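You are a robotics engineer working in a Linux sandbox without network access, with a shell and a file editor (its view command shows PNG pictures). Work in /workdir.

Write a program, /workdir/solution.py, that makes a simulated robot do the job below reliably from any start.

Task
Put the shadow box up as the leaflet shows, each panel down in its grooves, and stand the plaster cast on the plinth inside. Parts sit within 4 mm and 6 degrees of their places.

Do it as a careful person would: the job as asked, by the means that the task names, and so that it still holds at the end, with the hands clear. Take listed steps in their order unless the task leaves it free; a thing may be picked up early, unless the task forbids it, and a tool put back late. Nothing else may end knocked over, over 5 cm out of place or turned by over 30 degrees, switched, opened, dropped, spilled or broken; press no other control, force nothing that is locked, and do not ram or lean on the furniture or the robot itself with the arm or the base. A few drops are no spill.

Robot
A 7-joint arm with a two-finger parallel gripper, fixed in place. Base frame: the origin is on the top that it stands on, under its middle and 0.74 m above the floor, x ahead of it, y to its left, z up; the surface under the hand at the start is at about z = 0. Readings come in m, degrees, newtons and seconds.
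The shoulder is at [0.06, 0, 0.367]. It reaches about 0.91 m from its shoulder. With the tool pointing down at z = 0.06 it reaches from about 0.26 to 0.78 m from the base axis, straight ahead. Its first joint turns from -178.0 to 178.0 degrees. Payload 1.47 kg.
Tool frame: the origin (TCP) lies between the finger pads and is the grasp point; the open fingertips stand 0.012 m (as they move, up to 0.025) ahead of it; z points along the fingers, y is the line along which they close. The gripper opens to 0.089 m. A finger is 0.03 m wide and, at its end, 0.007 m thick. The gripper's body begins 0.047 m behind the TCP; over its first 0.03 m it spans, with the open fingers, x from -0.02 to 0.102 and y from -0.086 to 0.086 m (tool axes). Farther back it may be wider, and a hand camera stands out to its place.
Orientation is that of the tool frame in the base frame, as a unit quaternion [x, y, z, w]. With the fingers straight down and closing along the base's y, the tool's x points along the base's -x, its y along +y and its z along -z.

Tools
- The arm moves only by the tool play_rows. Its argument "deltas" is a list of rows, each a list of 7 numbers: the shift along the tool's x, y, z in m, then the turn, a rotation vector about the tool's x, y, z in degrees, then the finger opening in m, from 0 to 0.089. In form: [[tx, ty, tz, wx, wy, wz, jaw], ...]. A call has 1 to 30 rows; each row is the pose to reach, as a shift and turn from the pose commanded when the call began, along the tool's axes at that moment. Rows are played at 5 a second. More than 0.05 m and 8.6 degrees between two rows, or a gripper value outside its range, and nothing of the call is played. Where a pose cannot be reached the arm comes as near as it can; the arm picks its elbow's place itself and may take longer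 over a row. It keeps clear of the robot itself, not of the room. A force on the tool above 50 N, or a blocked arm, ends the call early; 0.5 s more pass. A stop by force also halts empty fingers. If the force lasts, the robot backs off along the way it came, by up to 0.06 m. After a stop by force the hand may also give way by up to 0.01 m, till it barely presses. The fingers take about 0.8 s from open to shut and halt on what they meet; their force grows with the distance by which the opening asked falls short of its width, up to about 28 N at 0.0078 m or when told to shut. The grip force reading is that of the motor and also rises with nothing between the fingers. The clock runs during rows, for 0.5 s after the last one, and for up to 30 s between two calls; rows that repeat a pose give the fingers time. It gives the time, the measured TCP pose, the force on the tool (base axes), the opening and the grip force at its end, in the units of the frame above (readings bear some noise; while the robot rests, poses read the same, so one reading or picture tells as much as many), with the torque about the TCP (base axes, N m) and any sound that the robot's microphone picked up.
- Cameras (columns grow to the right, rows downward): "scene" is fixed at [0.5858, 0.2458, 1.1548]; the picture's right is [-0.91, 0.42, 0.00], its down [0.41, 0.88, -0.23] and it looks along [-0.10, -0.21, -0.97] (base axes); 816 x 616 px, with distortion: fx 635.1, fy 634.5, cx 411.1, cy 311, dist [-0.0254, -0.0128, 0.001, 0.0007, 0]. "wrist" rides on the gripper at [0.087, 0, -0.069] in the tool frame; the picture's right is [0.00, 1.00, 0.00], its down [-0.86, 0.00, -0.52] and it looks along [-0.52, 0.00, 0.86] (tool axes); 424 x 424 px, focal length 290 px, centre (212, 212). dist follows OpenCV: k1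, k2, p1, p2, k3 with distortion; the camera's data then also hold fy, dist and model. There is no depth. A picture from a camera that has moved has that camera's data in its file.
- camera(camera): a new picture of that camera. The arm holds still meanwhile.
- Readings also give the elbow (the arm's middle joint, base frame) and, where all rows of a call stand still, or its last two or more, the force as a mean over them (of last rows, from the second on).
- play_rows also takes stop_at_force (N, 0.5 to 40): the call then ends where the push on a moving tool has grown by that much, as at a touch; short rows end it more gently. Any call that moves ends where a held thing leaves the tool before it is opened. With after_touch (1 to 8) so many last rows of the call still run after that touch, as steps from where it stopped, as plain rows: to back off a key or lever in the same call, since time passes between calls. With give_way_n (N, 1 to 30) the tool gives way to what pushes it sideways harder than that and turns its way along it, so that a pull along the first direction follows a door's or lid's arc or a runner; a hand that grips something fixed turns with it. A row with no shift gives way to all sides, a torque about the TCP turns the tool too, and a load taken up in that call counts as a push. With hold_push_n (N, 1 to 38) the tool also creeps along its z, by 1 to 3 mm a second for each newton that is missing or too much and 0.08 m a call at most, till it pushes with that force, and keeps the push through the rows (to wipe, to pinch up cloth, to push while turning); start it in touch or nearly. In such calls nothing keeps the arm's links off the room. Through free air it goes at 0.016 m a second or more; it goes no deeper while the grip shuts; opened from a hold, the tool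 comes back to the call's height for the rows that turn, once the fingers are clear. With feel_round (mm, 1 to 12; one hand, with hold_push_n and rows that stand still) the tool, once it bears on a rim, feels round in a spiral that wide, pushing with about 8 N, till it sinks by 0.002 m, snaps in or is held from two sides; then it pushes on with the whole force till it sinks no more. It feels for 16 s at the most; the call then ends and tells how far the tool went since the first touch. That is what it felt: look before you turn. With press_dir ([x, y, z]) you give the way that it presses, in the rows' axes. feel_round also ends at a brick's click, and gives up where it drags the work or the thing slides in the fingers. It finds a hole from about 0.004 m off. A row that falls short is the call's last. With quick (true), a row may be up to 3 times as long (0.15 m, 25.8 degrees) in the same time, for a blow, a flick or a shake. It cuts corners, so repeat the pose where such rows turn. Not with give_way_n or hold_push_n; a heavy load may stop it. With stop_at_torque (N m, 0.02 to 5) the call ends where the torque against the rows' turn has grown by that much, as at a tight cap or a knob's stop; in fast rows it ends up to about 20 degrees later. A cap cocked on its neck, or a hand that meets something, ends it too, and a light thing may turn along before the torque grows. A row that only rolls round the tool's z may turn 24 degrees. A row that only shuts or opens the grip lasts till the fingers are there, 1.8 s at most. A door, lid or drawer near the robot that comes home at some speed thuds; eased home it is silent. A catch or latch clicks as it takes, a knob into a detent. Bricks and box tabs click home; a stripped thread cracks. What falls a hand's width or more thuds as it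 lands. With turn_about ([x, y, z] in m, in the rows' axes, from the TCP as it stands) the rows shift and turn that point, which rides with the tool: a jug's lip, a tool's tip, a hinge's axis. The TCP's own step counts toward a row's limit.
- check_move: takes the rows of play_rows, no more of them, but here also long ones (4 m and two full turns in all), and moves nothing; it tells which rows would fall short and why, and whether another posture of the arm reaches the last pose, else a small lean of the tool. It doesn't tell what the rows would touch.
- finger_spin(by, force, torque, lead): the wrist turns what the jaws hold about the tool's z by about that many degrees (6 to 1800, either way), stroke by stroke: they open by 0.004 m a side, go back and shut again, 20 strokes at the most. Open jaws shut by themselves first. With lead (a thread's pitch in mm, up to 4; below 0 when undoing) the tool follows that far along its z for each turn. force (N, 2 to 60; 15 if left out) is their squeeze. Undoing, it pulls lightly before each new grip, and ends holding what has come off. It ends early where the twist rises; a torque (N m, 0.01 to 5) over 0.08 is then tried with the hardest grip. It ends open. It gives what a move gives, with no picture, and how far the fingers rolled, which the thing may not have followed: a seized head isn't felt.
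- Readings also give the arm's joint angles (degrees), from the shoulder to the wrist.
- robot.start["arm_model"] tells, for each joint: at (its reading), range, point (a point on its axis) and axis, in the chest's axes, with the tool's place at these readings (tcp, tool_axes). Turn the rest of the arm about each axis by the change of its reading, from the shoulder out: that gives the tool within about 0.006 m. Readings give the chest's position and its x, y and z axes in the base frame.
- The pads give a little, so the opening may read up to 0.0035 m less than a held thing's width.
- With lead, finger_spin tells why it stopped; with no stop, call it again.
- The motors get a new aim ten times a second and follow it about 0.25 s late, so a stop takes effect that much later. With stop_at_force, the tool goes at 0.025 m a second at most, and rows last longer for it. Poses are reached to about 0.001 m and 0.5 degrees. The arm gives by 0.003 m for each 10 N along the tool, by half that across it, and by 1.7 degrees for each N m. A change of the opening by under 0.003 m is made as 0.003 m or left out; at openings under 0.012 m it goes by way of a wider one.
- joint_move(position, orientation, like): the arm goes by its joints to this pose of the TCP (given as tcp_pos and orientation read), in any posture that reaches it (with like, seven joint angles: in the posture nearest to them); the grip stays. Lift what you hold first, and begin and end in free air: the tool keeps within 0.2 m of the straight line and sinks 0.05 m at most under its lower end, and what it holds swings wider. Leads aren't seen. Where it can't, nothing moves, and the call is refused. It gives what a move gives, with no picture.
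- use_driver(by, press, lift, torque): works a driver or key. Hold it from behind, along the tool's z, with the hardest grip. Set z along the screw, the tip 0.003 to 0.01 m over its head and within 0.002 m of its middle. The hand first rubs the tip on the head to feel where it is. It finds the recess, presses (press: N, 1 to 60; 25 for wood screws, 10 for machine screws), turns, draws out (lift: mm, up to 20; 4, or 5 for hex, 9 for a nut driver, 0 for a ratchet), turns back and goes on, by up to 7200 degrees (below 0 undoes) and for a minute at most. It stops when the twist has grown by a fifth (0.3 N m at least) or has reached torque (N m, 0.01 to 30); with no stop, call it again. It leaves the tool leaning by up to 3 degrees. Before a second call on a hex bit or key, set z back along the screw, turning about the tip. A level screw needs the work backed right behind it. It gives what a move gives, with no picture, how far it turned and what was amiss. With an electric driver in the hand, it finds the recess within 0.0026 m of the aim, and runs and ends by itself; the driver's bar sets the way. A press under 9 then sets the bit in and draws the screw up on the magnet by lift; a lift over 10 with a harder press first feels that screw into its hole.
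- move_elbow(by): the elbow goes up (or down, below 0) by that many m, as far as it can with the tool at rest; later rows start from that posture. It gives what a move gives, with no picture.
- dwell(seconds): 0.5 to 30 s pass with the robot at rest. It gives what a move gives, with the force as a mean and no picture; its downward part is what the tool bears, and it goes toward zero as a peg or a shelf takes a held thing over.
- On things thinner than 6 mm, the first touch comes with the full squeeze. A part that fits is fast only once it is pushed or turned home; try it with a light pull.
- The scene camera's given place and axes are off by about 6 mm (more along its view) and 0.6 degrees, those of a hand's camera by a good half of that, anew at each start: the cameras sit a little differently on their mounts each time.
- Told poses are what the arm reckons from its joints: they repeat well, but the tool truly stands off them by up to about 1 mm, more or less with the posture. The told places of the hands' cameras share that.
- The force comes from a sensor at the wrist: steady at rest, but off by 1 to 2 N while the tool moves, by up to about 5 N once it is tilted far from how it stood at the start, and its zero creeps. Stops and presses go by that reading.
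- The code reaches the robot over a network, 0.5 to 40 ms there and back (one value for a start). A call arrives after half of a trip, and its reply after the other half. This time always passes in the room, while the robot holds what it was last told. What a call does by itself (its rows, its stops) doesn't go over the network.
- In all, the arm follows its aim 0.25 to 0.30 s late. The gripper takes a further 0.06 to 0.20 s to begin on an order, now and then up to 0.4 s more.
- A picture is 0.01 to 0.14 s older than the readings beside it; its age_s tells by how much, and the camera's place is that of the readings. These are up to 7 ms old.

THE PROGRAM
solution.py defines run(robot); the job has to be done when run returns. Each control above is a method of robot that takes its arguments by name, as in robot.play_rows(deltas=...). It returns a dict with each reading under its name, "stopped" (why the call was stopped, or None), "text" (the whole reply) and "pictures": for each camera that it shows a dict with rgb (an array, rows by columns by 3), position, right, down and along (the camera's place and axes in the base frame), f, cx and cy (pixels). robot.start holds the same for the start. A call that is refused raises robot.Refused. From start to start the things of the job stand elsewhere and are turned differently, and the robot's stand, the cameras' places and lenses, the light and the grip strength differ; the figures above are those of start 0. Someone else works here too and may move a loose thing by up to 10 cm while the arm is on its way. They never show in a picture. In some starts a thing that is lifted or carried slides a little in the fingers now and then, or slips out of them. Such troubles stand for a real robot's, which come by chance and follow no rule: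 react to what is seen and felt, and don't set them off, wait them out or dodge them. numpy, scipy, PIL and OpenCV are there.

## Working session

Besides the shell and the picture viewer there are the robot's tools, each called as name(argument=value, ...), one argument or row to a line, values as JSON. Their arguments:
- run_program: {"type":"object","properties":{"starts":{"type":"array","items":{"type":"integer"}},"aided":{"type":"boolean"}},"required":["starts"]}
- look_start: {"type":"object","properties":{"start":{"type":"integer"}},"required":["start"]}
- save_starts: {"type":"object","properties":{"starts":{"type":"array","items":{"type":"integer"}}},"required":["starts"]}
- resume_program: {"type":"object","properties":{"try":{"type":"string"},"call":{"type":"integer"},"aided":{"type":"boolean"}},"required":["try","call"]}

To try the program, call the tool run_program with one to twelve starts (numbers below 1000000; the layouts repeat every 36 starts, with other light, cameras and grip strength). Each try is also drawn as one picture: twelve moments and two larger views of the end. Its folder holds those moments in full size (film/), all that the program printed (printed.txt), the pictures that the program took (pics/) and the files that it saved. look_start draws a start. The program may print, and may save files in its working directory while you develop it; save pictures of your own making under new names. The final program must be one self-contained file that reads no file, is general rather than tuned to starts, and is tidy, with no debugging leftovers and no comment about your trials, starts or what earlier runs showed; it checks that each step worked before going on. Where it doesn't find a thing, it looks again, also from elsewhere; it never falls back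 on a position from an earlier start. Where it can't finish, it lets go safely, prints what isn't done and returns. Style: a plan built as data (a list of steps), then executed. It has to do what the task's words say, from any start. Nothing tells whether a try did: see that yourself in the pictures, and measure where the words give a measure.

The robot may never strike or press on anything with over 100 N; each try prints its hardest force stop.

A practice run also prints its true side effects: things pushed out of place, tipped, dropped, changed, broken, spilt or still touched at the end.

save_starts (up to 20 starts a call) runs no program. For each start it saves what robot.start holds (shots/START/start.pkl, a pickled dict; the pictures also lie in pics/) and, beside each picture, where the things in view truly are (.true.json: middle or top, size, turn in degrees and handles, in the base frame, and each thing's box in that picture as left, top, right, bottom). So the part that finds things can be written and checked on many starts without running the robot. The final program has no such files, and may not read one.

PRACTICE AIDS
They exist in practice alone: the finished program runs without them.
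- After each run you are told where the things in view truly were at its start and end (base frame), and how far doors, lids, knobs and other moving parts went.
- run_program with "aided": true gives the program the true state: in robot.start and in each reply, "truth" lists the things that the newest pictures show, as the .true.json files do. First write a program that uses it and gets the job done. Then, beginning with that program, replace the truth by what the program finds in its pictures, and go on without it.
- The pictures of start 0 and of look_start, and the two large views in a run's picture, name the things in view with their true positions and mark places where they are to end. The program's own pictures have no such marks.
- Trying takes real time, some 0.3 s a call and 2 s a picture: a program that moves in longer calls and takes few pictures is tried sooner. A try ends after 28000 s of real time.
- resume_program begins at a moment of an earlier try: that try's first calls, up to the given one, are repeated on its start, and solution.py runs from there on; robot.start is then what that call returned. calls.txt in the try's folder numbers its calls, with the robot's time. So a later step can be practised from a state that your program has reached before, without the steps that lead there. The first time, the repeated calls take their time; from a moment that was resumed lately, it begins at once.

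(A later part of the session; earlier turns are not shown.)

```bash
cd /workdir; sed -n 1000,1500p solution.py
```

```text
        postures = self.plan(*targets)[1]
        if postures is None:
            raise Trouble("a pose is out of reach")
        return np.degrees(postures[0])


class Arm:
    """Moves the robot and keeps its latest readings."""

    def __init__(self, robot):
        self.robot = robot
        self.state = robot.start
        self.kinematics = Kinematics(robot.start)
        self.jaw = min(robot.start["opening"], 0.089)
        self.mount_error = np.eye(4)
        self.bias = np.zeros(3)
        self.aim = self.tool

    @property
    def tool(self):
        """The tool's pose, reckoned like the places of the camera."""
        return pose(self.state["tcp_pos"] + self.bias, Rotation.from_quat(self.state["orientation"]).as_matrix())

    @property
    def opening(self):
        return self.state["opening"]

    def look(self):
        view = View(self.robot.camera(camera="wrist")["pictures"]["wrist"], self.opening, self.mount_error)
        change = view.tool[:3, 3] - self.tool[:3, 3]
        self.bias, self.aim = self.bias + change, pose(change) @ self.aim
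        return view

    @property
    def joints(self):
        return np.array(self.state["joint angles"])

    def command(self, control, **arguments):
        try:
            self.state = control(**arguments)
        except self.robot.Refused as refusal:
            raise Refusal(f"a move was refused ({refusal})") from None

    def reach(self, target, joints):
        """Goes to a pose by the joints, through free air; gives the reason if it was stopped."""
        self.command(self.robot.joint_move, position=(target[:3, 3] - self.bias).tolist(),
                     orientation=Rotation.from_matrix(target[:3, :3]).as_quat().tolist(), like=joints.tolist())
        self.aim = self.tool if self.state["stopped"] else target
        return self.state["stopped"]

    def stages(self, end):
        """Joint angles in short steps towards quite another posture, with the arm held high and the wrist nearly straight."""
        start, azimuth = self.joints, heading(self.tool[:3, 3])
        marks, stages = [start], []
        if abs(start[2]) > 70:
            marks += [[start[0], 0, start[2], 105, *start[4:]], [wrap(start[0] + start[2]), 0, 0, 105, *start[4:]]]
        for share, side in ((0, start), (0.5, start), (0.5, end), (1, end)):
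            between = np.clip(start + share * (end - start), -166, 166)
            marks.append([azimuth, -20, 0, 130, between[4], 20 * np.sign(side[5]), between[6]])
        for last, mark in zip(marks, marks[1:]):
            stages += list(np.linspace(last, mark, int(abs(np.subtract(mark, last))[:4].max() / 65) + 2)[1:])
        return stages

    def play(self, steps, **options):
        """Plays rows and keeps track of the pose that is commanded after them."""
        self.command(self.robot.play_rows, deltas=[[*step[:3].tolist(), *np.degrees(step[3:]).tolist(), float(self.jaw)] for step in steps],
                     **options)
        stopped, last = self.state["stopped"], steps[-1]
        if "hold_push_n" in options:
            self.aim = self.tool
        elif not stopped:
            self.aim = twist(untwist(self.aim @ twist(last)))
            if apart(self.aim, self.tool, 8, 4) > 1:
                stopped, self.aim = "the arm fell short", self.tool
        elif "on the row's line" in stopped:
            self.aim = self.aim @ twist(last * (apply(inv(self.aim), self.tool[:3, 3]) @ last[:3]) / (last[:3] @ last[:3]))
        else:
            self.aim = self.tool
        return stopped

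    def glide(self, target, speed=0.15, **options):
        """Goes straight to a pose; gives the reason if it was stopped."""
        step = untwist(inv(self.aim) @ target)
        rows = int(max(np.linalg.norm(step[:3]) / min(speed / 5, 0.045), np.linalg.norm(step[3:]) / (7 * DEG))) + 1
        if rows > 30:
            return self.glide(self.aim @ twist(step / 2), speed, **options) or self.glide(target, speed, **options)
        return self.play(step * np.linspace(0, 1, rows + 1)[1:, None], **options)

    def line(self, target, *later):
        """Poses along the straight way to a pose, with the hand rolling the way that its last joint allows."""
        start, joints = self.aim, self.kinematics.posture(target, *later)
        allowed = heading(target[:3, 3]) - heading(start[:3, 3]) - joints[6] + self.joints[6]
        roll = allowed + wrap(heading(target[:3, 1]) - heading(start[:3, 1]) - allowed)
        tip = untwist(turn("z", -roll) @ target @ inv(start))[3:]
        way = target[:3, 3] - start[:3, 3]
        count = int(max(np.linalg.norm(way) / 0.025, np.hypot(roll, np.linalg.norm(tip) / DEG) / 7)) + 1
        return [upright(start[:3, 3] + s * way, s * roll) @ twist(np.r_[0, 0, 0, s * tip]) @ pose(axes=start[:3, :3])
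                for s in np.linspace(0, 1, count + 1)]

    def rows(self, poses):
        """Poses in short steps through all of these."""
        rows = []
        for last, target in zip([self.aim, *poses], poses):
            step = untwist(inv(last) @ target)
            count = int(max(np.linalg.norm(step[:3]) / 0.035, np.linalg.norm(step[3:]) / (7.5 * DEG))) + 1
            rows += [last @ twist(step * s) for s in np.linspace(0, 1, count + 1)[1:]]
        return rows

    def can_follow(self, poses):
        """Whether the arm can go through these poses from its posture without straining or whirling a joint."""
        joints = np.radians(self.joints)
        for row in self.rows(poses):
            before, joints = joints, self.kinematics.descend(row, joints)
            if joints is None or abs(joints - before).max() > 17 * DEG or self.kinematics.strain(joints) > EASY:
                return False
        return True

    def follow(self, poses):
        """Goes through a row of poses; gives the reason if it was stopped."""
        rows = self.rows(poses)
        for first in range(0, len(rows), 23):
            stopped = self.play([untwist(inv(self.aim) @ row) for row in rows[first:first + 23]])
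            if stopped:
                return stopped
        return None

    def set_jaw(self, opening):
        self.jaw = float(np.clip(opening, 0, 0.089))
        self.play(np.zeros((2, 6)))


# ---------------------------------------------------------------- what stands where

class Thing:
    """Something on the table. Its pose is None while it is missing; step is the step that it has fulfilled."""

    def __init__(self, kind, frame=None):
        self.kind, self.pose, self.step, self.views, self.astray = kind, frame, None, [], False

    @property
    def solid(self):
        return self.kind.shape, self.pose

    @property
    def middle(self):
        return apply(self.pose, self.kind.middle)


def near(kind, frame, place, metres, degrees):
    """Whether a part at this pose sits at that place, in any of the turns that leave it the same."""
    if np.linalg.norm(apply(frame, kind.middle) - apply(place, kind.middle)) > metres:
        return False
    if len(kind.turns) == len(ROUND):
        return tilt(inv(place) @ frame) < degrees
    return any(np.linalg.norm(untwist(inv(place @ spin) @ frame)[3:]) < degrees * DEG for spin in kind.turns)


def likenesses(thing):
    """The turns of a thing that look much the same; a post that lies may also be the other way round."""
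    kind = thing.kind
    return kind.twins + [pose(2 * kind.middle) @ turn("x", 180) @ way for way in kind.twins if kind in POSTS and tilt(thing.pose) > 40]


class Bench:
    """All that is known of the things on the table."""

    def __init__(self):
        self.floor, self.leaflet = Thing(FLOOR), Thing(LEAFLET)
        self.parts = [Thing(kind) for kind in KIT]
        self.fixtures = [Thing(STAND, np.eye(4))]
        self.boards, self.grey = [], None

    def others(self, *but):
        things = [*self.fixtures, self.leaflet, self.floor, *self.parts]
        return [thing for thing in things if thing.pose is not None and thing not in but]

    def solids(self, *but):
        return [thing.solid for thing in self.others(*but)]

    def obstacles(self, *but):
        return np.concatenate([apply(thing.pose, thing.kind.skin) for thing in self.others(*but)])

    def ground(self, points):
        """The height of the table or board under each point."""
        heights = np.zeros(len(points))
        for frame, half in self.boards:
            heights[(abs(apply(inv(frame), points)[:, :2]) < half).all(1)] = BOARD_TOP
        return heights

    def on_table(self, points):
        """Which points lie among the things that stand on the table, and so surely over it."""
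        outlines = [apply(frame, np.c_[rectangle(*2 * half), np.zeros(4)]) for frame, half in self.boards]
        outlines += [apply(thing.pose, thing.kind.shape.corners) for thing in (self.floor, self.fixtures[0])]
        sides = ConvexHull(np.concatenate(outlines)[:, :2]).equations
        return (points[..., :2] @ sides[:, :2].T + sides[:, 2]).max(-1) < 0

    def built(self):
        return [part for part in self.parts if part.step]

    def undone(self):
        return [step for step in PLAN if all(part.step is not step for part in self.parts)]

    def move_floor(self, frame):
        for part in self.built():
            part.pose = frame @ inv(self.floor.pose) @ part.pose
        self.floor.pose = frame

    def identify(self, thing, views, leeway, ways):
        """Fits a thing to the views in each of these turns, which look alike, and gives the best fit."""
        if thing.kind in PANELS and tilt(thing.pose) < 5:
            leeway = leeway * [1, 1, 0.05, 0.5, 0.1, 1]
        axes = upright(thing.middle, heading(thing.pose[:3, 0]))
        return max((fit(views, [(thing.kind.shape, thing.pose @ way)], leeway, self.solids(thing), axes) for way in ways),
                   key=lambda result: result.score)

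    def calibrate(self, views):
        """Fits the floor and the camera's seat on the hand together, beginning from several seats."""
        mount_error, outcomes = views[0].mount_error, []
        for x, y in itertools.product((-4 * MM, 0, 4 * MM), repeat=2):
            mount_error[:] = shift(x, y)
            result = fit(views, [self.floor.solid], spread((5, 5, 0.3), (0.03, 0.03, 2)),
                         mount_leeway=spread((2.5, 2.5, 5), (0.4, 0.4, 0.4)), widths=(6, 4, 2.5, 1.5, 0.9, 0.6))
            outcomes.append((result, mount_error.copy()))
        result, mount_error[:] = max(outcomes, key=lambda outcome: outcome[0].score)
        self.floor.pose = result.pose
        self.floor.pose = self.identify(self.floor, views, spread((1, 1, 0.05), (0.02, 0.02, 0.3)), FLOOR.twins).pose

    def find(self, finder, thing, spots, fallen=False):
        """Searches for a missing thing and notes its pose if it shows."""
        kind = thing.kind
        ways = kind.rests + kind.falls if fallen else kind.rests
        frame, merit = finder.locate(kind, ways, spots, 2.0 if fallen else 0.6)
        if merit < 0.35:
            return
        thing.pose = frame
        if kind in PANELS and not fallen:
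            thing.pose = upright((*frame[:2, 3], kind.rests[0][0][2, 3]), heading(frame[:3, 0]))
        if kind is FLOOR:
            thing.pose = upright((*frame[:2, 3], FLOOR_TOP), heading(frame[:3, 0]))
            thing.pose = self.identify(thing, finder.views, spread((5, 5, 0.1), (0.02, 0.02, 2)), kind.twins).pose
        elif kind is not LEAFLET:
            result = self.identify(thing, finder.views, spread((3, 3, 3), (3, 2, 3)), likenesses(thing))
            thing.pose = result.pose if result.share > 0.35 and (not fallen or finder.free(kind, result.pose[None])[0]) else None
        if thing.pose is not None and kind in PANELS and thing.pose[2, 2] < 0:
            thing.pose = thing.pose @ pose(2 * kind.middle) @ turn("x", 180)
        if thing.pose is not None:
            finder.add(thing.solid)
            thing.views, thing.astray = finder.views if fallen else [], fallen

    def add_fixtures(self, finder, kind):
        """Notes the holders of the panels, the blocks under the roof or the rack of the posts, once those have been found."""
        fixtures = []
        standing = [part for part in self.parts if part.pose is not None]
        for part in standing:
            if kind is WHITE_PANEL and part.kind in PANELS or kind is part.kind is ROOF:
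                ground = upright(part.middle * [1, 1, 0], heading(part.pose[:3, 0]))
                fixtures += [Thing(BLOCK if kind is ROOF else HOLDER, ground @ shift(side * part.kind.skin[:, 0].max())) for side in (-0.6, 0.6)]
        feet = np.array([part.middle * [1, 1, 0] for part in standing if part.kind in POSTS])
        if kind is CORNER_POST and len(feet) == 4:
            fixtures.append(Thing(RACK, upright(feet.mean(0), heading(np.linalg.svd(feet - feet.mean(0))[2][0]))))
        for fixture in fixtures:
            self.fixtures.append(fixture)
            finder.add(fixture.solid)

    def find_boards(self, finder):
        ticks = np.arange(-1, 1, 0.005)
        points = np.stack(np.meshgrid(ticks, ticks, [BOARD_TOP]), -1).reshape(-1, 3)
        votes = np.zeros(len(points))
        for scan in finder.scans:
            scan.prepare(BOARD)
            votes += scan.coloured(points) * (np.linalg.norm(points - scan.view.camera[:3, 3], axis=1) < 0.9)
        blue = cv2.morphologyEx(np.uint8(votes > 0).reshape(len(ticks), -1), cv2.MORPH_OPEN, np.ones((3, 3)))
        blue = cv2.morphologyEx(blue, cv2.MORPH_CLOSE, np.ones((9, 9)))
        for outline in sorted(cv2.findContours(blue, cv2.RETR_EXTERNAL, cv2.CHAIN_APPROX_SIMPLE)[0], key=cv2.contourArea)[-2:]:
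            middle, size, yaw = cv2.minAreaRect(np.float32(ticks[outline]))
            self.boards.append((upright((*middle, 0), yaw), np.array(size) / 2))

    def take_stock(self, views):
        """Finds the parts as they are laid out."""
        finder = Finder(views, self.grey, self.solids())
        self.find(finder, self.leaflet, spots_near(self.floor.middle, 0.65))
        for part in self.parts:
            self.find(finder, part, spots_near(self.floor.middle, 0.62))
            self.add_fixtures(finder, part.kind)
        self.find_boards(finder)

    def review(self, views, spots):
        """Checks the parts that may have moved against new views, and searches these spots for all that are missing."""
        for part in self.parts:
            if part.pose is not None and (not part.step or part.kind in (CAST, RAIL, ROOF)):
                result = fit(views, [part.solid], spread((2, 2, 1), (0.5, 0.5, 1)), self.solids(part))
                if result.sought > 18 and result.share < (0.6 if part.step and part.kind is not CAST else 0.35):
                    part.pose = part.step = None
                elif result.sought > 80 and not part.step and apart(result.pose, part.pose, 4, 3) > 1:
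                    part.pose, part.views = result.pose, []
        finder = Finder(views, self.grey, self.solids())
        for part in self.parts:
            if part.pose is None:
                self.find(finder, part, spots, fallen=True)
                self.judge(part)

    def judge(self, part):
        """Notes which step a part fulfils as it stands, if any, and gives that step."""
        part.step = None
        if part.pose is not None:
            part.step = next((step for step in self.undone() if step.kind is part.kind
                              and near(part.kind, part.pose, self.floor.pose @ step.place, 4 * MM, 6)), None)
        if part.step:
            part.pose, part.views = self.floor.pose @ part.step.place, []
        return part.step


# ---------------------------------------------------------------- choosing grips and ways

def approach(tool, distance):
    """The pose from which the hand comes to this one: from above, and the last of the way along the fingers."""
    along = min(distance, 0.065)
    return shift(z=distance - along) @ tool @ shift(z=-along)


def over(place, height, yaw, lean):
    """A pose for looking at a place from above, within the arm's easy reach; the yaw counts from the way out to it."""
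    return turn("z", heading(place)) @ hand_pose((np.clip(np.hypot(*place[:2]), 0.35, 0.72), 0, height), yaw, lean)


def squared(part):
    """The part's pose as the jaws will take it: a round part's y is level."""
    if part.kind not in (PLINTH, CAST):
        return part.pose
    z = part.pose[:3, 2]
    y = unit(np.cross(UP, z)) if tilt(part.pose) > 6 else unit(np.cross(z, [1, 0, 0]))
    return pose(part.pose[:3, 3], np.c_[np.cross(y, z), y, z])


def level(tool, middle, most):
    """Turns a grip about the part's middle till the jaws close level, if that takes at most so many degrees."""
    roll = np.degrees(np.arcsin(tool[2, 1]))
    if abs(roll) > most:
        return tool
    axis = unit(np.cross(tool[:3, 1], UP))
    return pose(middle) @ twist(np.r_[0, 0, 0, -roll * DEG * axis]) @ pose(-middle) @ tool


def room(solids, obstacles):
    """How far the obstacle points keep from the solids, up to 3 cm."""
    least = 0.03
    for shape, frame in solids:
        low, high = shape.bounds()
        points = apply(inv(frame), obstacles)
        least = shape.distance(points[((points > low - least) & (points < high + least)).all(1)]).min(initial=least)
    return least


def settled(kind, frame):
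    """The pose with the same axes in which a thing rests on the table at the origin."""
    frame = pose(axes=frame[:3, :3]) @ pose(-kind.middle)
    return shift(z=-apply(frame, kind.skin)[:, 2].min()) @ frame


class Grip:
    """A hold on a particular part, with the opening to come in with."""

    def __init__(self, part, hold, gap):
        self.part, self.hold, self.opening = part, hold, min(hold.span + 2 * gap, 0.089)

    def tool(self):
        kind = self.part.kind
        return level(squared(self.part) @ self.hold.way_in, self.part.middle, 0 if kind in PANELS else 20 if kind in (*POSTS, CAST) else 6)


class Planner:
    def __init__(self, arm, bench):
        self.arm, self.bench = arm, bench
        self.failed = []

    def awkwardness(self, tool, opening, obstacles, rise=0.11, most_strain=EASY, most_dip=0.0):
        """The cost of bringing the tool to this pose; infinite if it can't be done."""
        hand = hand_shape(round(opening, 3))
        corners = apply(tool, hand.corners)
        dip = max(0, (self.bench.ground(corners) + 0.5 * MM - corners[:, 2]).max())
        if tool[2, 2] > -0.4 or dip > most_dip:
            return np.inf
        nearby, least = obstacles[np.linalg.norm(obstacles[:, :2] - tool[:2, 3], axis=1) < 0.3], np.inf
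        for back in (0, 0.015, 0.03, 0.05, 0.075, 0.11):
            least = min(least, room([(hand, approach(tool, back))], nearby))
            if least < 0.7 * MM:
                return np.inf
        strain, postures = self.arm.kinematics.plan(approach(tool, rise), tool)
        if strain > most_strain:
            return np.inf
        forearm = self.arm.kinematics.forearm(postures[-1])
        if min(forearm[:, 2].min(), cdist(forearm, obstacles[np.hypot(*obstacles[:, :2].T) > 0.13]).min()) < 0.075:
            return np.inf
        return strain + 3 * max(0, 1 - least / 0.012) ** 2 + 1.5 * dip / MM

    def rate(self, part, hold, obstacles):
        """The cost of taking a part like this, with the fingers coming in closer to it where there is little room."""
        for extra, gap in enumerate((part.kind.gap, (part.kind.gap + 2.5 * MM) / 2, 2.5 * MM)):
            grip = Grip(part, hold, gap)
            tool = grip.tool()
            cost = self.awkwardness(tool, grip.opening, obstacles, most_dip=3 * MM * (part.kind is RAIL)) + extra * 0.7
            if np.isfinite(cost):
                break
        if np.isfinite(cost) and (room([(hand_shape(round(grip.opening, 3)), hold.way_in)], part.kind.skin) < 0.5 * MM
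                                  or room([(bite_shape(grip.opening, hold.width), tool)], obstacles) < 0):
            cost = np.inf
        return cost + 4 * sum(apart(other, tool, 15, 25) < 1 for other in self.failed), grip

    def goal(self, step, part, in_hand, opening, known=None):
        """The cheapest of the turns in which the part may go to its place; a post may be parked there turned wrongly."""
        obstacles, known = self.bench.obstacles(part), {} if known is None else known
        ways = [(0, spin) for spin in step.kind.turns] + [(8 if tilt(part.pose) < 40 else 2, spin) for spin in step.kind.twins[1:] if step.kind in POSTS]
        least, best = np.inf, step.place
        for cost, spin in ways:
            if cost < least - 0.2:
                tool = self.bench.floor.pose @ step.place @ spin @ inv(in_hand)
                key = opening, *np.round(tool, 4).flat
                if key not in known:
                    known[key] = self.awkwardness(tool, opening, obstacles, max(0.11, step.kind.entry + 0.035), 2 * EASY)
                if cost + known[key] < least:
                    least, best = cost + known[key], step.place @ spin
        return least, best

    def choose(self, step, parts):
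        """The easiest grip on one of these parts for a step, if there is any."""
        least, best = np.inf, None
        for part in parts:
            obstacles, known = self.bench.obstacles(part), {}
            for hold in step.kind.holds:
                if hold.cost > least - 0.2:
                    break
                cost, grip = self.rate(part, hold, obstacles)
                cost += hold.cost
                if cost < least - 0.2 and hold.direct:
                    cost += self.goal(step, part, inv(hold.on_part), grip.opening, known)[0]
                if cost < least - 0.2:
                    least, best = cost, grip
        return best

    def berth(self, part, stance, opening, needs):
        """A free place nearby where a part can be set down in this stance and one tool pose of each group reached."""
        bench, here = self.bench, self.arm.tool[:3, 3]
        obstacles = bench.obstacles(part)
        flat = cKDTree(obstacles[:, :2])
        footprint = np.unique(np.round(apply(stance, part.kind.skin) * [1, 1, 0] / 0.012), axis=0) * 0.012
        spots = spots_near(here, 0.5)[::7]
        spots = spots[abs(np.hypot(*spots.T) - 0.48) < 0.17]
        places = []
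        for yaw in range(0, 360, 20):
            points = np.c_[spots, np.zeros(len(spots))][:, None] + apply(turn("z", yaw), footprint)
            clearance = np.minimum(flat.query(points[..., :2], distance_upper_bound=0.08)[0].min(1), 0.08)
            ground = bench.ground(points.reshape(-1, 3)).reshape(len(spots), -1)
            for i in np.nonzero((clearance > 0.02) & bench.on_table(points).all(1) & (np.ptp(ground, axis=1) == 0))[0]:
                place = upright((*spots[i], ground[i, 0]), yaw) @ stance
                twisting = abs(wrap(heading((place @ needs[0][0])[:3, 1]) - heading(self.arm.tool[:3, 1])))
                places.append((5 * np.linalg.norm(spots[i] - here[:2]) + 20 * (0.08 - clearance[i]) + twisting / 150, place))
        least, best = np.inf, None
        for cost, place in sorted(places, key=lambda way: way[0])[:900:3]:
            for tools in needs:
                if cost < least - 0.3:
                    cost += min(self.awkwardness(place @ tool, opening, obstacles) for tool in tools)
            if cost < least - 0.3:
                least, best = cost, place
        if best is None:
            raise Trouble(f"there is no room to set the {part.kind.name} down")
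        return best

    def clearing(self, part):
        """A short way along which a part can be dragged so that it has more room, and the tool's pose on top of it."""
        bench, (shape, frame) = self.bench, part.solid
        skin, obstacles = apply(frame, part.kind.skin), bench.obstacles(part)
        beside = obstacles[obstacles[:, 2] > skin[:, 2].min() + 5 * MM]
        grips = [Grip(part, hold, part.kind.gap) for hold in part.kind.holds[:40]]
        hands = [(hand_shape(round(grip.opening, 3)), grip.tool()) for grip in grips if grip.tool()[2, 2] < -0.4][:6]
        nearby = obstacles[np.linalg.norm(obstacles - part.middle, axis=1) < 0.35]
        now, ways = room([part.solid], beside), []
        tippy = tilt(frame) < 10 and np.ptp(skin[:, 2]) > 0.06
        for length, way in itertools.product((0.025, 0.045, 0.07, 0.1), (turn("z", yaw)[:3, 0] for yaw in range(0, 360, 20))):
            rooms = [room([(shape, pose(share * length * way) @ frame)], beside) for share in (0.15, 0.4, 0.7, 1)]
            if not tippy and min(rooms) > min(now, 4 * MM) - MM and bench.on_table(part.middle + length * way):
                for_hand = max((room([(hand, pose(length * way) @ tool)], nearby) for hand, tool in hands), default=0)
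                ways.append((min(for_hand, 0.015) + 0.5 * rooms[-1] + 0.2 * rooms[1] - 0.1 * length, length * way))
        extent = (part.kind.skin[:, 0].max() - 0.015) * frame[:3, 0]
        pads = np.c_[rectangle(0.03, 0.014), np.full(4, fingertip(0))]
        for lean, (_, way) in itertools.product((0, 20, 35, 50), sorted(ways, key=lambda way: -way[0])[:6]):
            leaning, options = twist(np.r_[0, 0, 0, lean * DEG * unit(np.cross(UP, way))]), []
            for share, yaw in itertools.product((0, 0.5, -0.5, 0.9, -0.9), range(0, 360, 30)):
                tool, spot = leaning @ hand_pose((0, 0, 0), yaw), part.middle + share * extent
                tips = apply(tool, pads)
                spot[2] = skin[np.hypot(*(skin - spot)[:, :2].T) < 0.012, 2].max(initial=spot[2])
                tool = pose(spot - tips[tips[:, 2] < tips[:, 2].min() + 2 * MM].mean(0)) @ tool
                cost = self.awkwardness(tool, 0, obstacles)
                if np.isfinite(cost):
                    options.append((cost + self.awkwardness(pose(way) @ tool, 0, obstacles) + 2 * abs(share), tool))
            cost, tool = min(options, key=lambda option: option[0], default=(np.inf, None))
            if np.isfinite(cost):
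                return tool, way
        part.pose = None
        raise Trouble(f"there is no way to take the {part.kind.name}")

    def route(self, poses, held, in_hand):
```

```bash
cd /workdir; sed -n 1500,1780p solution.py
```

```text
    def route(self, poses, held, in_hand):
        """Raises the poses of a straight way for the held part as far as the things in between ask."""
        target = poses[-1].copy()
        obstacles, hand = self.bench.obstacles(held), hand_shape(round(self.arm.opening, 3))
        heights = []
        for tool in poses:
            tool[2, 3] = min(poses[0][2, 3], target[2, 3]) if tool is not poses[0] else tool[2, 3]
            nearby = obstacles[np.linalg.norm(obstacles[:, :2] - tool[:2, 3], axis=1) < 0.3]
            tool[2, 3] += max(0, 0.04 - apply(tool @ in_hand, held.kind.skin)[:, 2].min())
            while tool[2, 3] < 0.5 and room([(hand, tool), *((held.kind.shape, shift(z=-sag) @ tool @ in_hand) for sag in (0, 0.02))],
                                            nearby) < 0.025:
                tool[2, 3] += 0.01
            heights.append(tool[2, 3])
        heights = maximum_filter1d(heights, 3)
        heights[-1] = max(heights[-1], target[2, 3])
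        for tool, height in zip(poses, np.minimum(np.maximum.accumulate(heights), np.maximum.accumulate(heights[::-1])[::-1])):
            tool[2, 3] = height
        return poses + [target]


# ---------------------------------------------------------------- the job

CLEAR_HEIGHT = 0.23
MOST_WEIGHT = 3.0
SWEEP = -54, 80
NUDGES = [(0, 0, 0), (0, 0, 0), (0, 0, 0.5), (0, 0, -0.5), (0, 0, 0), (0, 0, 0)] + [
    (radius * np.cos(angle * DEG), radius * np.sin(angle * DEG), 0)
    for radius, angles in ((1.5, (0, 180, 90, 270, 45, 225, 135, 315)), (2.9, (0, 180, 30, 210, 150, 330, 72, 252, 108, 288))) for angle in angles]


class Job:
    def __init__(self, robot):
        self.arm, self.bench = Arm(robot), Bench()
        self.planner = Planner(self.arm, self.bench)
        self.grip = self.in_hand = self.origin = None

    @property
    def held(self):
        return self.grip and self.grip.part

    # ---- moving

    def check_hold(self):
        lost = "left the tool" in (self.arm.state["stopped"] or "")
        if self.held and (lost or self.arm.opening < 0.8 * self.grip.hold.width - 1.7 * MM):
            name, self.held.pose, self.grip = self.held.kind.name, None, None
            raise Trouble(f"the {name} slipped out of the fingers")

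    def went(self, stopped):
        self.check_hold()
        if stopped:
            raise Trouble(f"the arm was stopped: {stopped}")

    def move(self, target, speed=0.2):
        self.went(self.arm.glide(target, speed))

    def touch(self, target, force, speed=0.025):
        """Goes towards a pose till something is met; tells whether it was."""
        stopped = self.arm.glide(target, speed, stop_at_force=force)
        self.check_hold()
        return bool(stopped)

    def headroom(self, tool):
        """The shift up that takes the hand and what it holds clear over all things."""
        points = np.r_[hand_shape(0.089).corners, [0.04 * UP], apply(self.in_hand, self.held.kind.skin) if self.held else np.zeros((0, 3))]
        return max(0, CLEAR_HEIGHT - apply(tool, points)[:, 2].min()) * UP

    def aloft(self, tool):
        """The pose over this one from which the arm may swing, drawn in or out as its reach demands."""
        rise, outward = self.headroom(tool), unit(tool[:3, 3] * [1, 1, 0])
        _, pull = min((self.arm.kinematics.plan(pose(rise + pull * outward) @ tool, tool)[0] + 25 * abs(pull), abs(pull), pull)
                      for pull in (0, -0.03, 0.03, -0.06, 0.06, -0.09, 0.1))[1:]
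        return pose(rise + pull * outward) @ tool

    def rise(self, extra=0.0):
        """Takes the hand up clear of all things; at the end of the arm's reach it may fall a little short."""
        top = self.aloft(shift(z=extra) @ self.arm.aim)
        if top[2, 3] > self.arm.aim[2, 3] + 0.01:
            stopped = self.arm.glide(top, 0.2)
            self.went(stopped if self.arm.aim[2, 3] < top[2, 3] - 0.03 - extra else None)

    def pass_through(self, postures):
        for joints in postures:
            tool = self.arm.kinematics.forward(np.radians(joints))[0]
            with contextlib.suppress(Refusal):
                self.went(self.arm.reach(pose(self.headroom(tool)) @ tool, joints))

    def travel(self, target, *later):
        """Up, across by the joints and down to a pose, in a posture that also reaches the later poses."""
        arm, end = self.arm, self.aloft(target)
        self.rise()
        joints = arm.kinematics.posture(end, target, *later)
        backward = max(map(arm.kinematics.backward, np.radians(np.linspace(arm.joints, joints, 7)[2:-2])))
        if abs(joints - arm.joints)[[2, 4]].max() > 100 or backward > ELBOW_ROOM + 0.008:
            self.pass_through(arm.stages(joints))
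        elif abs(joints - arm.joints)[6] > 120 and max(arm.aim[2, 2], end[2, 2]) > -0.98:
            self.pass_through(np.linspace(arm.joints, joints, 4)[1:-1])
        try:
            self.went(arm.reach(end, joints))
        except Refusal:
            poses = arm.line(end, target, *later)
            if arm.can_follow(poses):
                self.went(arm.follow(poses))
            else:
                self.pass_through(arm.stages(joints))
                self.went(arm.reach(end, joints))
        if not np.allclose(end, target):
            self.move(target)

    def carry(self, target, *later):
        """Takes the held part to a pose by the straight way, or else by the joints."""
        poses = self.planner.route(self.arm.line(target, *later), self.held, self.in_hand)
        if self.arm.can_follow([*poses, *later]):
            stopped = self.arm.follow(poses)
            self.check_hold()
            if not stopped:
                return
        self.travel(target, *later)

    # ---- looking

    def look(self):
        view = self.arm.look()
        if self.held:
            self.held.pose = view.tool @ self.in_hand
        return view

    def look_round(self, azimuths, radius, height):
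        """Views straight down from an arc about the robot."""
        self.arm.jaw = 0.089
        here = heading(self.arm.tool[:3, 3])
        self.rise(0.04)
        views = []
        for azimuth in sorted(azimuths, reverse=here > np.mean(azimuths)):
            self.travel(turn("z", azimuth) @ hand_pose((radius, 0, height), 0, 35))
            views.append(self.look())
        return views

    def survey(self):
        """Finds the floor, learns from it how the camera truly sits, and then finds the rest."""
        bench, views = self.bench, []
        for azimuths, radius, height in (((-25, 0, 25), 0.45, 0.54), ((-50, -15, 15, 50), 0.42, 0.48)):
            views += self.look_round(azimuths, radius, height)
            bench.grey = np.median(np.concatenate([tint(view.image)[:280:4, ::4].reshape(-1, 3) for view in views]), 0)
            bench.find(Finder(views, bench.grey, bench.solids()), bench.floor, spots_near(np.zeros(2), 0.8))
            if bench.floor.pose is not None:
                break
        else:
            raise Trouble("the stage floor isn't to be seen")
        place, close = bench.floor.middle, []
        for yaw, lean, height in ((130, 0, 0.27), (45, 15, 0.265), (-45, 15, 0.265), (-130, 0, 0.27)):
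            with contextlib.suppress(Refusal):
                self.travel(over(place, height, yaw, lean))
                close.append(self.look())
        bench.calibrate(views + close)
        views = self.look_round(heading(place) + np.linspace(*SWEEP, 6), 0.47, 0.54)
        bench.grey = np.median(np.concatenate([tint(view.image)[:280:4, ::4].reshape(-1, 3) for view in views]), 0)
        bench.take_stock(views + close)
        if len(bench.boards) == 2:
            across = unit(np.cross(UP, bench.boards[0][0][:3, 3] - bench.boards[1][0][:3, 3]))
            self.arm.kinematics.rear = -np.sign(across @ place) * across[None]

    def search(self, kind):
        """Looks the table over again, first near the hand and then everywhere, till no part of this kind is missing."""
        bench, spot = self.bench, self.arm.tool[:3, 3]
        sweep = heading(bench.floor.middle) + np.array(SWEEP)
        azimuths = np.clip(heading(spot), *sweep + [20, -20]) + np.array([-20, 0, 20])
        bench.review(self.look_round(azimuths, np.clip(np.hypot(*spot[:2]) - 0.03, 0.44, 0.6), 0.46), spots_near(spot, 0.3))
        for count, radius, height in ((7, 0.44, 0.5), (8, 0.56, 0.45)):
            if any(part.kind is kind and part.pose is None for part in bench.parts):
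                bench.review(self.look_round(np.linspace(*sweep, count), radius, height), spots_near(bench.floor.middle, 0.7))

    def measure(self, view, z_leeway):
        """Finds where the held part sits in the fingers; it may have slid. Tells whether it was made out well."""
        part, gripped = self.held, view.tool @ inv(self.grip.hold.on_part)
        result = fit([view], [part.solid], spread((2, 0.7, z_leeway), (0.5, 1.5, 0.5)), axes=view.tool)
        starts = slides(view, part.kind.shape, shift(z=-0.014) @ gripped, spread((26, 0.6, 26), (0.4, 8 if part.kind is CAST else 4, 0.5)))
        starts += [shift(z=-sag * MM) @ gripped for sag in range(7, 42, 7)]
        ways = [fit([view], [(part.kind.shape, start)], spread((2, 0.7, 3), (0.5, 1.5, 0.5)), axes=view.tool) for start in (part.pose, *starts)]
        doubt = max(3, 0.15 * max(result.score, ways[0].score))
        result = max((result, *ways), key=lambda way: way.score - doubt * (apart(way.pose, result.pose, 5, 4) > 1))
        part.pose, self.in_hand = result.pose, inv(view.tool) @ result.pose
        return result.share > 0.5

    def sight(self, view, step):
        """Where the floor stands as this view shows it, judged by all that is built on it."""
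        bench = self.bench
        built = [bench.floor, *bench.built()]
        solids, others = [thing.solid for thing in built], bench.solids(*built)
        result = fit([view], solids, spread((1.2, 1.2, 0.05), (0.02, 0.02, 0.3)), others, widths=(2, 1.3, 0.9, 0.6), wide=False)
        if result.share < 0.5:
            wider = fit([view], solids, spread((8, 8, 0.05), (0.02, 0.02, 3)), others)
            result = wider if wider.share > result.share + 0.15 else result
        floor = result.pose if result.sought > 100 or view.tool[2, 2] < -0.9 else bench.floor.pose
        if result.sought > 80 and result.share > 0.5 and apart(floor, bench.floor.pose, 2.5, 1) > 1:
            bench.move_floor(floor)
        if step.kind is CAST:
            plinth = next(part for part in built if part.kind is PLINTH)
            found = fit([view], [(PLINTH.shape, floor @ plinth.step.place)], spread((0.6, 0.6, 0.01), (0.01, 0.01, 0.01)),
                        bench.solids(plinth), axes=floor, wide=False)
            return found.move @ floor if found.sought > 20 else floor
        return floor

    # ---- taking parts

    def refine(self, part, view, leeway, ways=(np.eye(4),)):
        """Fits a loose part to all its views, with a new one; if it isn't there, it counts as missing."""
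        part.views = part.views + [view]
        result = self.bench.identify(part, part.views, leeway, ways)
        if result.share < (0.5 if part.kind in (*POSTS, RAIL, ROOF) and len(part.views) == 1 else 0.35):
            part.pose = None
            raise Trouble(f"the {part.kind.name} isn't where it was")
        part.pose = result.pose

    def confirm(self, part, view, tolerance=0.006):
        """Checks with a new view that a part still lies where it was just seen."""
        axes = upright(part.middle, heading(part.pose[:3, 0]))
        result = fit([view], [part.solid], spread((5, 5, 0.3), (0.3, 0.3, 1.5)), self.bench.solids(part), axes)
        if result.sought > 30 and (result.share < 0.3 or np.linalg.norm(apply(result.move, part.middle) - part.middle) > tolerance):
            part.pose = None
            self.move(approach(self.arm.aim, 0.05))
            raise Trouble(f"the {part.kind.name} has been moved")

    def inspect(self, part):
        """Has a close look at a part from above."""
        self.arm.jaw = 0.089
        self.travel(over(part.middle, 0.27, 0, 20))
        view = self.look()
        self.confirm(part, view, 0.02)
        self.refine(part, view, spread((5, 5, 2), (2, 2, 5)))

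    def candidates(self, step):
        """The loose parts that would do for a step; one that has gone astray comes first, as it may be in the way."""
        parts = [part for part in self.bench.parts if part.kind is step.kind and not part.step and part.pose is not None]
        return [part for part in parts if part.astray] or parts

    def close_in(self, step):
        """Brings the hand over a part for a step and has a close look; gives the grip, if there is any."""
        grip = self.planner.choose(step, self.candidates(step))
        if grip is None:
            self.inspect(self.candidates(step)[0])
            grip = self.planner.choose(step, self.candidates(step))
        for _ in range(4):
            if grip is None:
                break
            self.arm.jaw = min(0.089, grip.opening + 0.02)
            above = approach(grip.tool(), 0.11)
            self.planner.failed.append(grip.tool())
            self.travel(above, grip.tool())
            part, before, view = grip.part, grip.part.pose, self.look()
            self.confirm(part, view, 0.02)
            self.refine(part, view, spread((5, 5, 2), (2, 2, 5)), likenesses(part))
            self.planner.failed.pop()
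            cost, grip = self.planner.rate(part, grip.hold, self.bench.obstacles(part))
            if apart(before, part.pose, 15, 15) > 1 or not np.isfinite(cost):
                grip = self.planner.choose(step, self.candidates(step))
            if grip and grip.part is part and apart(above, approach(grip.tool(), 0.11), 30, 20) < 1:
                self.move(approach(grip.tool(), 0.11))
                return grip
        return None

    def pick(self, grip):
        """Takes a part after a second, closer look and lifts it a little."""
        arm, part, hold = self.arm, grip.part, grip.hold
        arm.jaw = grip.opening
        self.went(arm.follow([approach(grip.tool(), 0.065), approach(grip.tool(), hold.clear)]))
        view = self.look()
        self.confirm(part, view)
        self.refine(part, view, spread((2, 2, 2), (1, 1, 1)))
        tool, part.views = grip.tool(), []
        self.planner.failed.append(tool)
        self.move(approach(tool, hold.clear))
        tare = arm.state["force"][2]
        if self.touch(tool, 7) and np.linalg.norm(arm.tool[:3, 3] - tool[:3, 3]) > 4 * MM:
            part.pose = None
            self.withdraw(grip.opening)
            raise Trouble(f"the fingers met something on their way to the {part.kind.name}")
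        if part.kind in (RAIL, ROOF):
            self.confirm(part, self.look())
        arm.set_jaw(0)
        if not hold.width - 3.5 * MM < arm.opening < hold.span + 3.5 * MM or arm.opening < 2 * MM:
```

```bash
cd /workdir; sed -n 1780,2030p solution.py
```

```text
        if not hold.width - 3.5 * MM < arm.opening < hold.span + 3.5 * MM or arm.opening < 2 * MM:
            self.withdraw(grip.opening)
            part.pose = None
            raise Trouble(f"the fingers missed the {part.kind.name}")
        part.astray = True
        slip = untwist(inv(arm.tool) @ squared(part) @ hold.way_in) * [1, 0, 1, 0, 1, 0]
        self.grip, self.in_hand, self.origin = grip, twist(slip) @ inv(hold.on_part), squared(part)
        if hold.span > hold.width:
            self.move(part.pose @ hold.raised, 0.05)
        self.move(shift(z=0.03) @ arm.aim, 0.04)
        if arm.opening > hold.width + 3.5 * MM or tare - arm.state["force"][2] > MOST_WEIGHT:
            self.touch(shift(z=-0.03) @ arm.aim, 5)
            part.pose = None
            self.withdraw(grip.opening)
            raise Trouble(f"something else came up with the {part.kind.name}")
        self.planner.failed.pop()

    def drag(self, part):
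        """Draws a part out of a tight spot with the fingertips on top of it."""
        arm, (tool, way) = self.arm, self.planner.clearing(part)
        arm.jaw = 0
        self.travel(approach(tool, 0.1), tool)
        view, before = self.look(), part.middle
        self.confirm(part, view, 0.02)
        self.refine(part, view, spread((4, 4, 2), (2, 2, 4)))
        tool = pose((part.middle - before) * [1, 1, 0]) @ tool
        self.move(approach(shift(z=0.01) @ tool, 0.065))
        self.touch(shift(z=0.01) @ tool, 5)
        if self.touch(shift(z=-0.01) @ tool, 4, 0.015):
            arm.glide(pose(way) @ arm.aim, 0.025, hold_push_n=4, press_dir=(-arm.aim[2, :3]).tolist())
        part.pose = None
        self.move(shift(z=0.01) @ arm.aim)
        self.move(approach(arm.aim, 0.1))

    # ---- putting parts down

    def withdraw(self, opening):
        """Opens the jaws and draws the hand back."""
        self.grip, start = None, self.arm.aim
        self.arm.set_jaw(opening)
        stopped = self.arm.follow([start @ shift(z=-0.015 * i) for i in range(1, 5)] + [approach(start, 0.09)])
        self.went(stopped if np.linalg.norm(self.arm.tool[:3, 3] - start[:3, 3]) < 0.055 else None)

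    def set_down(self, tool):
        """Carries the held part to where the tool has this pose and lowers it till it rests; tells whether it got there."""
        self.carry(shift(z=0.06) @ tool, tool)
        self.touch(shift(z=-0.02) @ tool, 5)
        self.held.pose = self.arm.tool @ self.in_hand
        return self.arm.tool[2, 3] - tool[2, 3] < 6 * MM

    def stance(self):
        """The way of standing or lying on the table in which the held part leaves the hand most nearly upright."""
        kind, tool = self.held.kind, inv(self.in_hand)
        lying = [turn(axis, 90 * side) for axis in "xy" for side in (1, -1) if kind in POSTS or kind is CAST and not self.grip.hold.direct]
        return settled(kind, min([*lying, np.eye(4)], key=lambda stance: (stance @ tool)[2, 2]))

    def put_back(self):
        """Returns a post to where it was taken from, if it goes in there; any other part is set down on a free place."""
        part, opening, tool = self.held, self.grip.opening, inv(self.in_hand)
        returnable = part.kind in POSTS and np.isfinite(self.planner.awkwardness(self.origin @ tool, opening, self.bench.obstacles(part)))
        if not (returnable and self.set_down(self.origin @ tool)):
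            self.set_down(self.planner.berth(part, self.stance(), opening, [[tool]]) @ tool)
        part.pose = None
        self.withdraw(opening)

    def shift_grip(self, stance, hold):
        """Stands the held panel on the table and moves the opened jaws along it to another hold."""
        arm, part, gap = self.arm, self.held, 6 * MM
        place = self.planner.berth(part, settled(part.kind, stance), 0.016, [[inv(self.in_hand)], [hold.on_part]])
        self.set_down(place @ inv(self.in_hand))
        self.grip, part.pose = None, place
        arm.set_jaw(hold.width + 2 * gap)
        tool, top = place @ hold.on_part, apply(place, part.kind.skin)[:, 2].max()
        yaw = heading(tool[:3, 1]) + 90
        self.move(hand_pose((*arm.aim[:2, 3], top - 0.02), yaw), 0.04)
        self.move(hand_pose(tool[:3, 3], yaw), 0.06)
        self.move(tool, 0.04)
        arm.set_jaw(0)
        self.grip, self.in_hand = Grip(part, hold, part.kind.gap), inv(hold.on_part)
        self.move(shift(z=0.03) @ arm.aim, 0.04)

    def regrip_panel(self):
        """Brings the jaws to the usual hold on a panel's top edge, by way of a corner if they are on a side."""
        tool, end = inv(self.in_hand), self.held.kind.skin[:, 0].max()
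        side, facing = np.sign(tool[0, 3]), -np.sign(tool[1, 1])
        if tool[2, 2] > -0.45 or tool[2, 3] < -0.04:
            corner = hand_pose((side * (end - 0.02), 0, -0.02), 90 - 90 * facing, -45 * side * facing)
            self.shift_grip(turn("y", -90 * side), Hold(corner, 4, 0, direct=False))
        self.shift_grip(np.eye(4), next(hold for hold in self.held.kind.holds if hold.on_part[1, 1] * facing < 0))

    def lay_aside(self, step):
        """Lays the held part down where it can be taken with a hold that brings it into its place."""
        part, opening, stance = self.held, self.grip.opening, self.stance()
        later = [hold.on_part for hold in part.kind.holds if hold.direct and (stance @ hold.on_part)[2, 2] < -0.6
                 and apply(stance @ hold.on_part, hand_shape(opening).corners)[:, 2].min() > MM
                 and np.isfinite(self.planner.goal(step, part, inv(hold.on_part), opening)[0])]
        place = self.planner.berth(part, stance, opening, [[self.grip.hold.on_part], later[:3] or [self.grip.hold.on_part]])
        self.set_down(place @ inv(self.in_hand))
        self.withdraw(opening)

    def lower(self, goal):
        """Lowers the held part towards its place till it bears on something; gives how far it then stands above it."""
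        arm, kind = self.arm, self.held.kind
        home, foot = goal @ inv(self.in_hand), [0, 0, kind.skin[:, 2].min()]

        def height():
            return apply(arm.tool @ self.in_hand, foot)[2] - apply(goal, foot)[2]

        self.move(shift(z=kind.entry + 0.025) @ home, 0.08)
        if self.touch(shift(z=kind.entry + 0.006) @ home, 5):
            return height()
        tare = arm.state["force"][2]
        if self.touch(shift(z=max(-0.002, kind.entry - 0.008)) @ home, 4, 0.01):
            return height()
        if kind.entry > 0.012 and arm.state["force"][2] - tare > 1.5:
            return kind.entry
        if not self.touch(shift(z=-0.008) @ home, 6) and kind in (RAIL, ROOF):
            self.move(shift(z=kind.entry + 0.03) @ home, 0.05)
            raise Trouble(f"the {kind.name} finds nothing to rest on")
        return height()

    def seat(self, step):
        """Brings the held part into its place by sight and touch, lets go and checks how it sits."""
        kind, arm, bench, part = step.kind, self.arm, self.bench, self.held
        z_leeway, place, planned = 0.5 if kind is CAST else 2, None, inv(self.grip.hold.on_part)
        for attempt, (along, across, yaw) in enumerate(NUDGES):
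            go = self.carry if place is None else lambda target, _: self.move(target, 0.08)
            if place is None:
                cost, place = self.planner.goal(step, part, planned, self.grip.opening)
                if attempt and not np.isfinite(cost):
                    raise Trouble(f"the {kind.name} has slid too far in the fingers")
            aside = pose(-0.04 * unit(place[:3, 3] * [1, 1, 0])) if kind in PANELS else np.eye(4)
            go(shift(z=kind.entry + 0.038) @ bench.floor.pose @ aside @ place @ inv(self.in_hand), bench.floor.pose @ place @ inv(self.in_hand))
            view = self.look()
            well_seen = self.measure(view, z_leeway)
            if kind in PANELS:
                slide = untwist(self.in_hand @ self.grip.hold.on_part)
                if (abs(slide) > spread((20, 5, 7), (3, 5, 3))).any() or not well_seen or attempt == 4:
                    foot = (self.in_hand - inv(self.grip.hold.on_part))[0] @ [0, 0, -PANEL_HEIGHT * MM, 1]
                    self.in_hand = shift(x=np.clip(foot, -0.025, 0.025) * well_seen) @ inv(self.grip.hold.on_part)
                    self.regrip_panel()
                    place, planned = None, self.in_hand
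                    continue
            elif apart(planned, self.in_hand, 12, 5) > 1:
                place, planned = None, self.in_hand
                continue
            goal = self.sight(view, step) @ place
            axes = upright(goal[:3, 3], heading((goal @ inv(self.in_hand))[:3, 1]) + 90)
            proud = self.lower(axes @ upright((along * MM, across * MM, 0), yaw) @ inv(axes) @ goal)
            if proud < 0.4 * kind.entry + 0.5 * MM:
                part.pose = goal
                self.withdraw(self.grip.opening)
                if proud > 2 * MM and kind not in (PLINTH, CAST) and arm.tool[2, 2] < -0.99:
                    self.press_home(part, proud)
                return self.check(part)
            z_leeway = 2
            if abs(proud - kind.entry) < 0.008 and kind is not CAST and arm.tool[2, 2] < -0.9:
                self.in_hand = inv(arm.tool) @ shift(z=kind.entry + 0.3 * MM - proud) @ arm.tool @ self.in_hand
                z_leeway = 0.1
            self.move(shift(z=max(0.02, kind.entry + 0.03 - proud)) @ arm.aim, 0.05)
        raise Trouble(f"the {kind.name} doesn't go into its place")

    def press_home(self, part, proud):
        """Presses a part that stopped short down with a fingertip, and feels whether it is home then."""
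        arm = self.arm
        top = apply(part.pose, [0, 0, part.kind.skin[:, 2].max()])
        tool = pose(top, arm.aim[:3, :3]) @ shift(y=3 * MM, z=-fingertip(0))
        self.move(shift(z=proud + 0.025) @ pose((*arm.aim[:2, 3], tool[2, 3]), tool[:3, :3]))
        arm.set_jaw(0)
        self.move(shift(z=proud + 0.01) @ tool)
        self.touch(shift(z=-0.008) @ tool, 10)
        proud = arm.tool[2, 3] - tool[2, 3]
        self.move(shift(z=0.025) @ arm.aim)
        arm.jaw = 0.05
        self.move(shift(z=0.04) @ arm.aim)
        if proud > 2.5 * MM:
            part.pose = shift(z=proud) @ part.pose
            raise Trouble(f"the {part.kind.name} sticks above its place")

    def check(self, part):
        """Notes whether a part that has just been put in is seen to sit in its place; a post's grooves show only from above."""
        self.refine(part, self.look(), spread((1, 1, 1), (0.5, 0.5, 1)), part.kind.twins[:4 if part.kind in POSTS else 1])
        if part.kind not in POSTS or self.arm.tool[2, 2] < -0.8:
            self.bench.judge(part)

    # ---- the plan

    def tackle(self, step):
        """Does the next thing that a step needs."""
        if self.held and self.held.kind in PANELS:
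            self.regrip_panel()
        elif self.held:
            return self.put_back()
        elif any(part.kind is step.kind and part.pose is None for part in self.bench.parts):
            return self.search(step.kind)
        else:
            grip = self.close_in(step)
            if grip is None:
                return self.drag(self.candidates(step)[0])
            if self.bench.judge(grip.part):
                return None
            self.pick(grip)
            if not grip.hold.direct:
                if step.kind not in PANELS:
                    return self.lay_aside(step)
                self.regrip_panel()
        self.seat(step)

    def work(self):
        """Carries out the plan; a step that didn't work out is tried again."""
        tries = dict.fromkeys(PLAN, 0)
        while self.bench.undone():
            step = self.bench.undone()[0]
            tries[step] += 1
            if tries[step] > 20:
                raise Trouble(f"the {step.name} couldn't be fitted")
            try:
                self.tackle(step)
            except Trouble as trouble:
                print(f"{step.name}: {trouble}")

    def stand_clear(self):
        """Puts back what is still held and raises the hand."""
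        try:
            if self.held:
                self.put_back()
            self.rise(0.04)
        except Trouble as trouble:
            print(f"while letting go: {trouble}")


def run(robot):
    job = Job(robot)
    try:
        job.survey()
        job.work()
    except Trouble as trouble:
        print(f"stopped: {trouble}")
    job.stand_clear()
    for step in job.bench.undone():
        print(f"not done: {step.name}")
```

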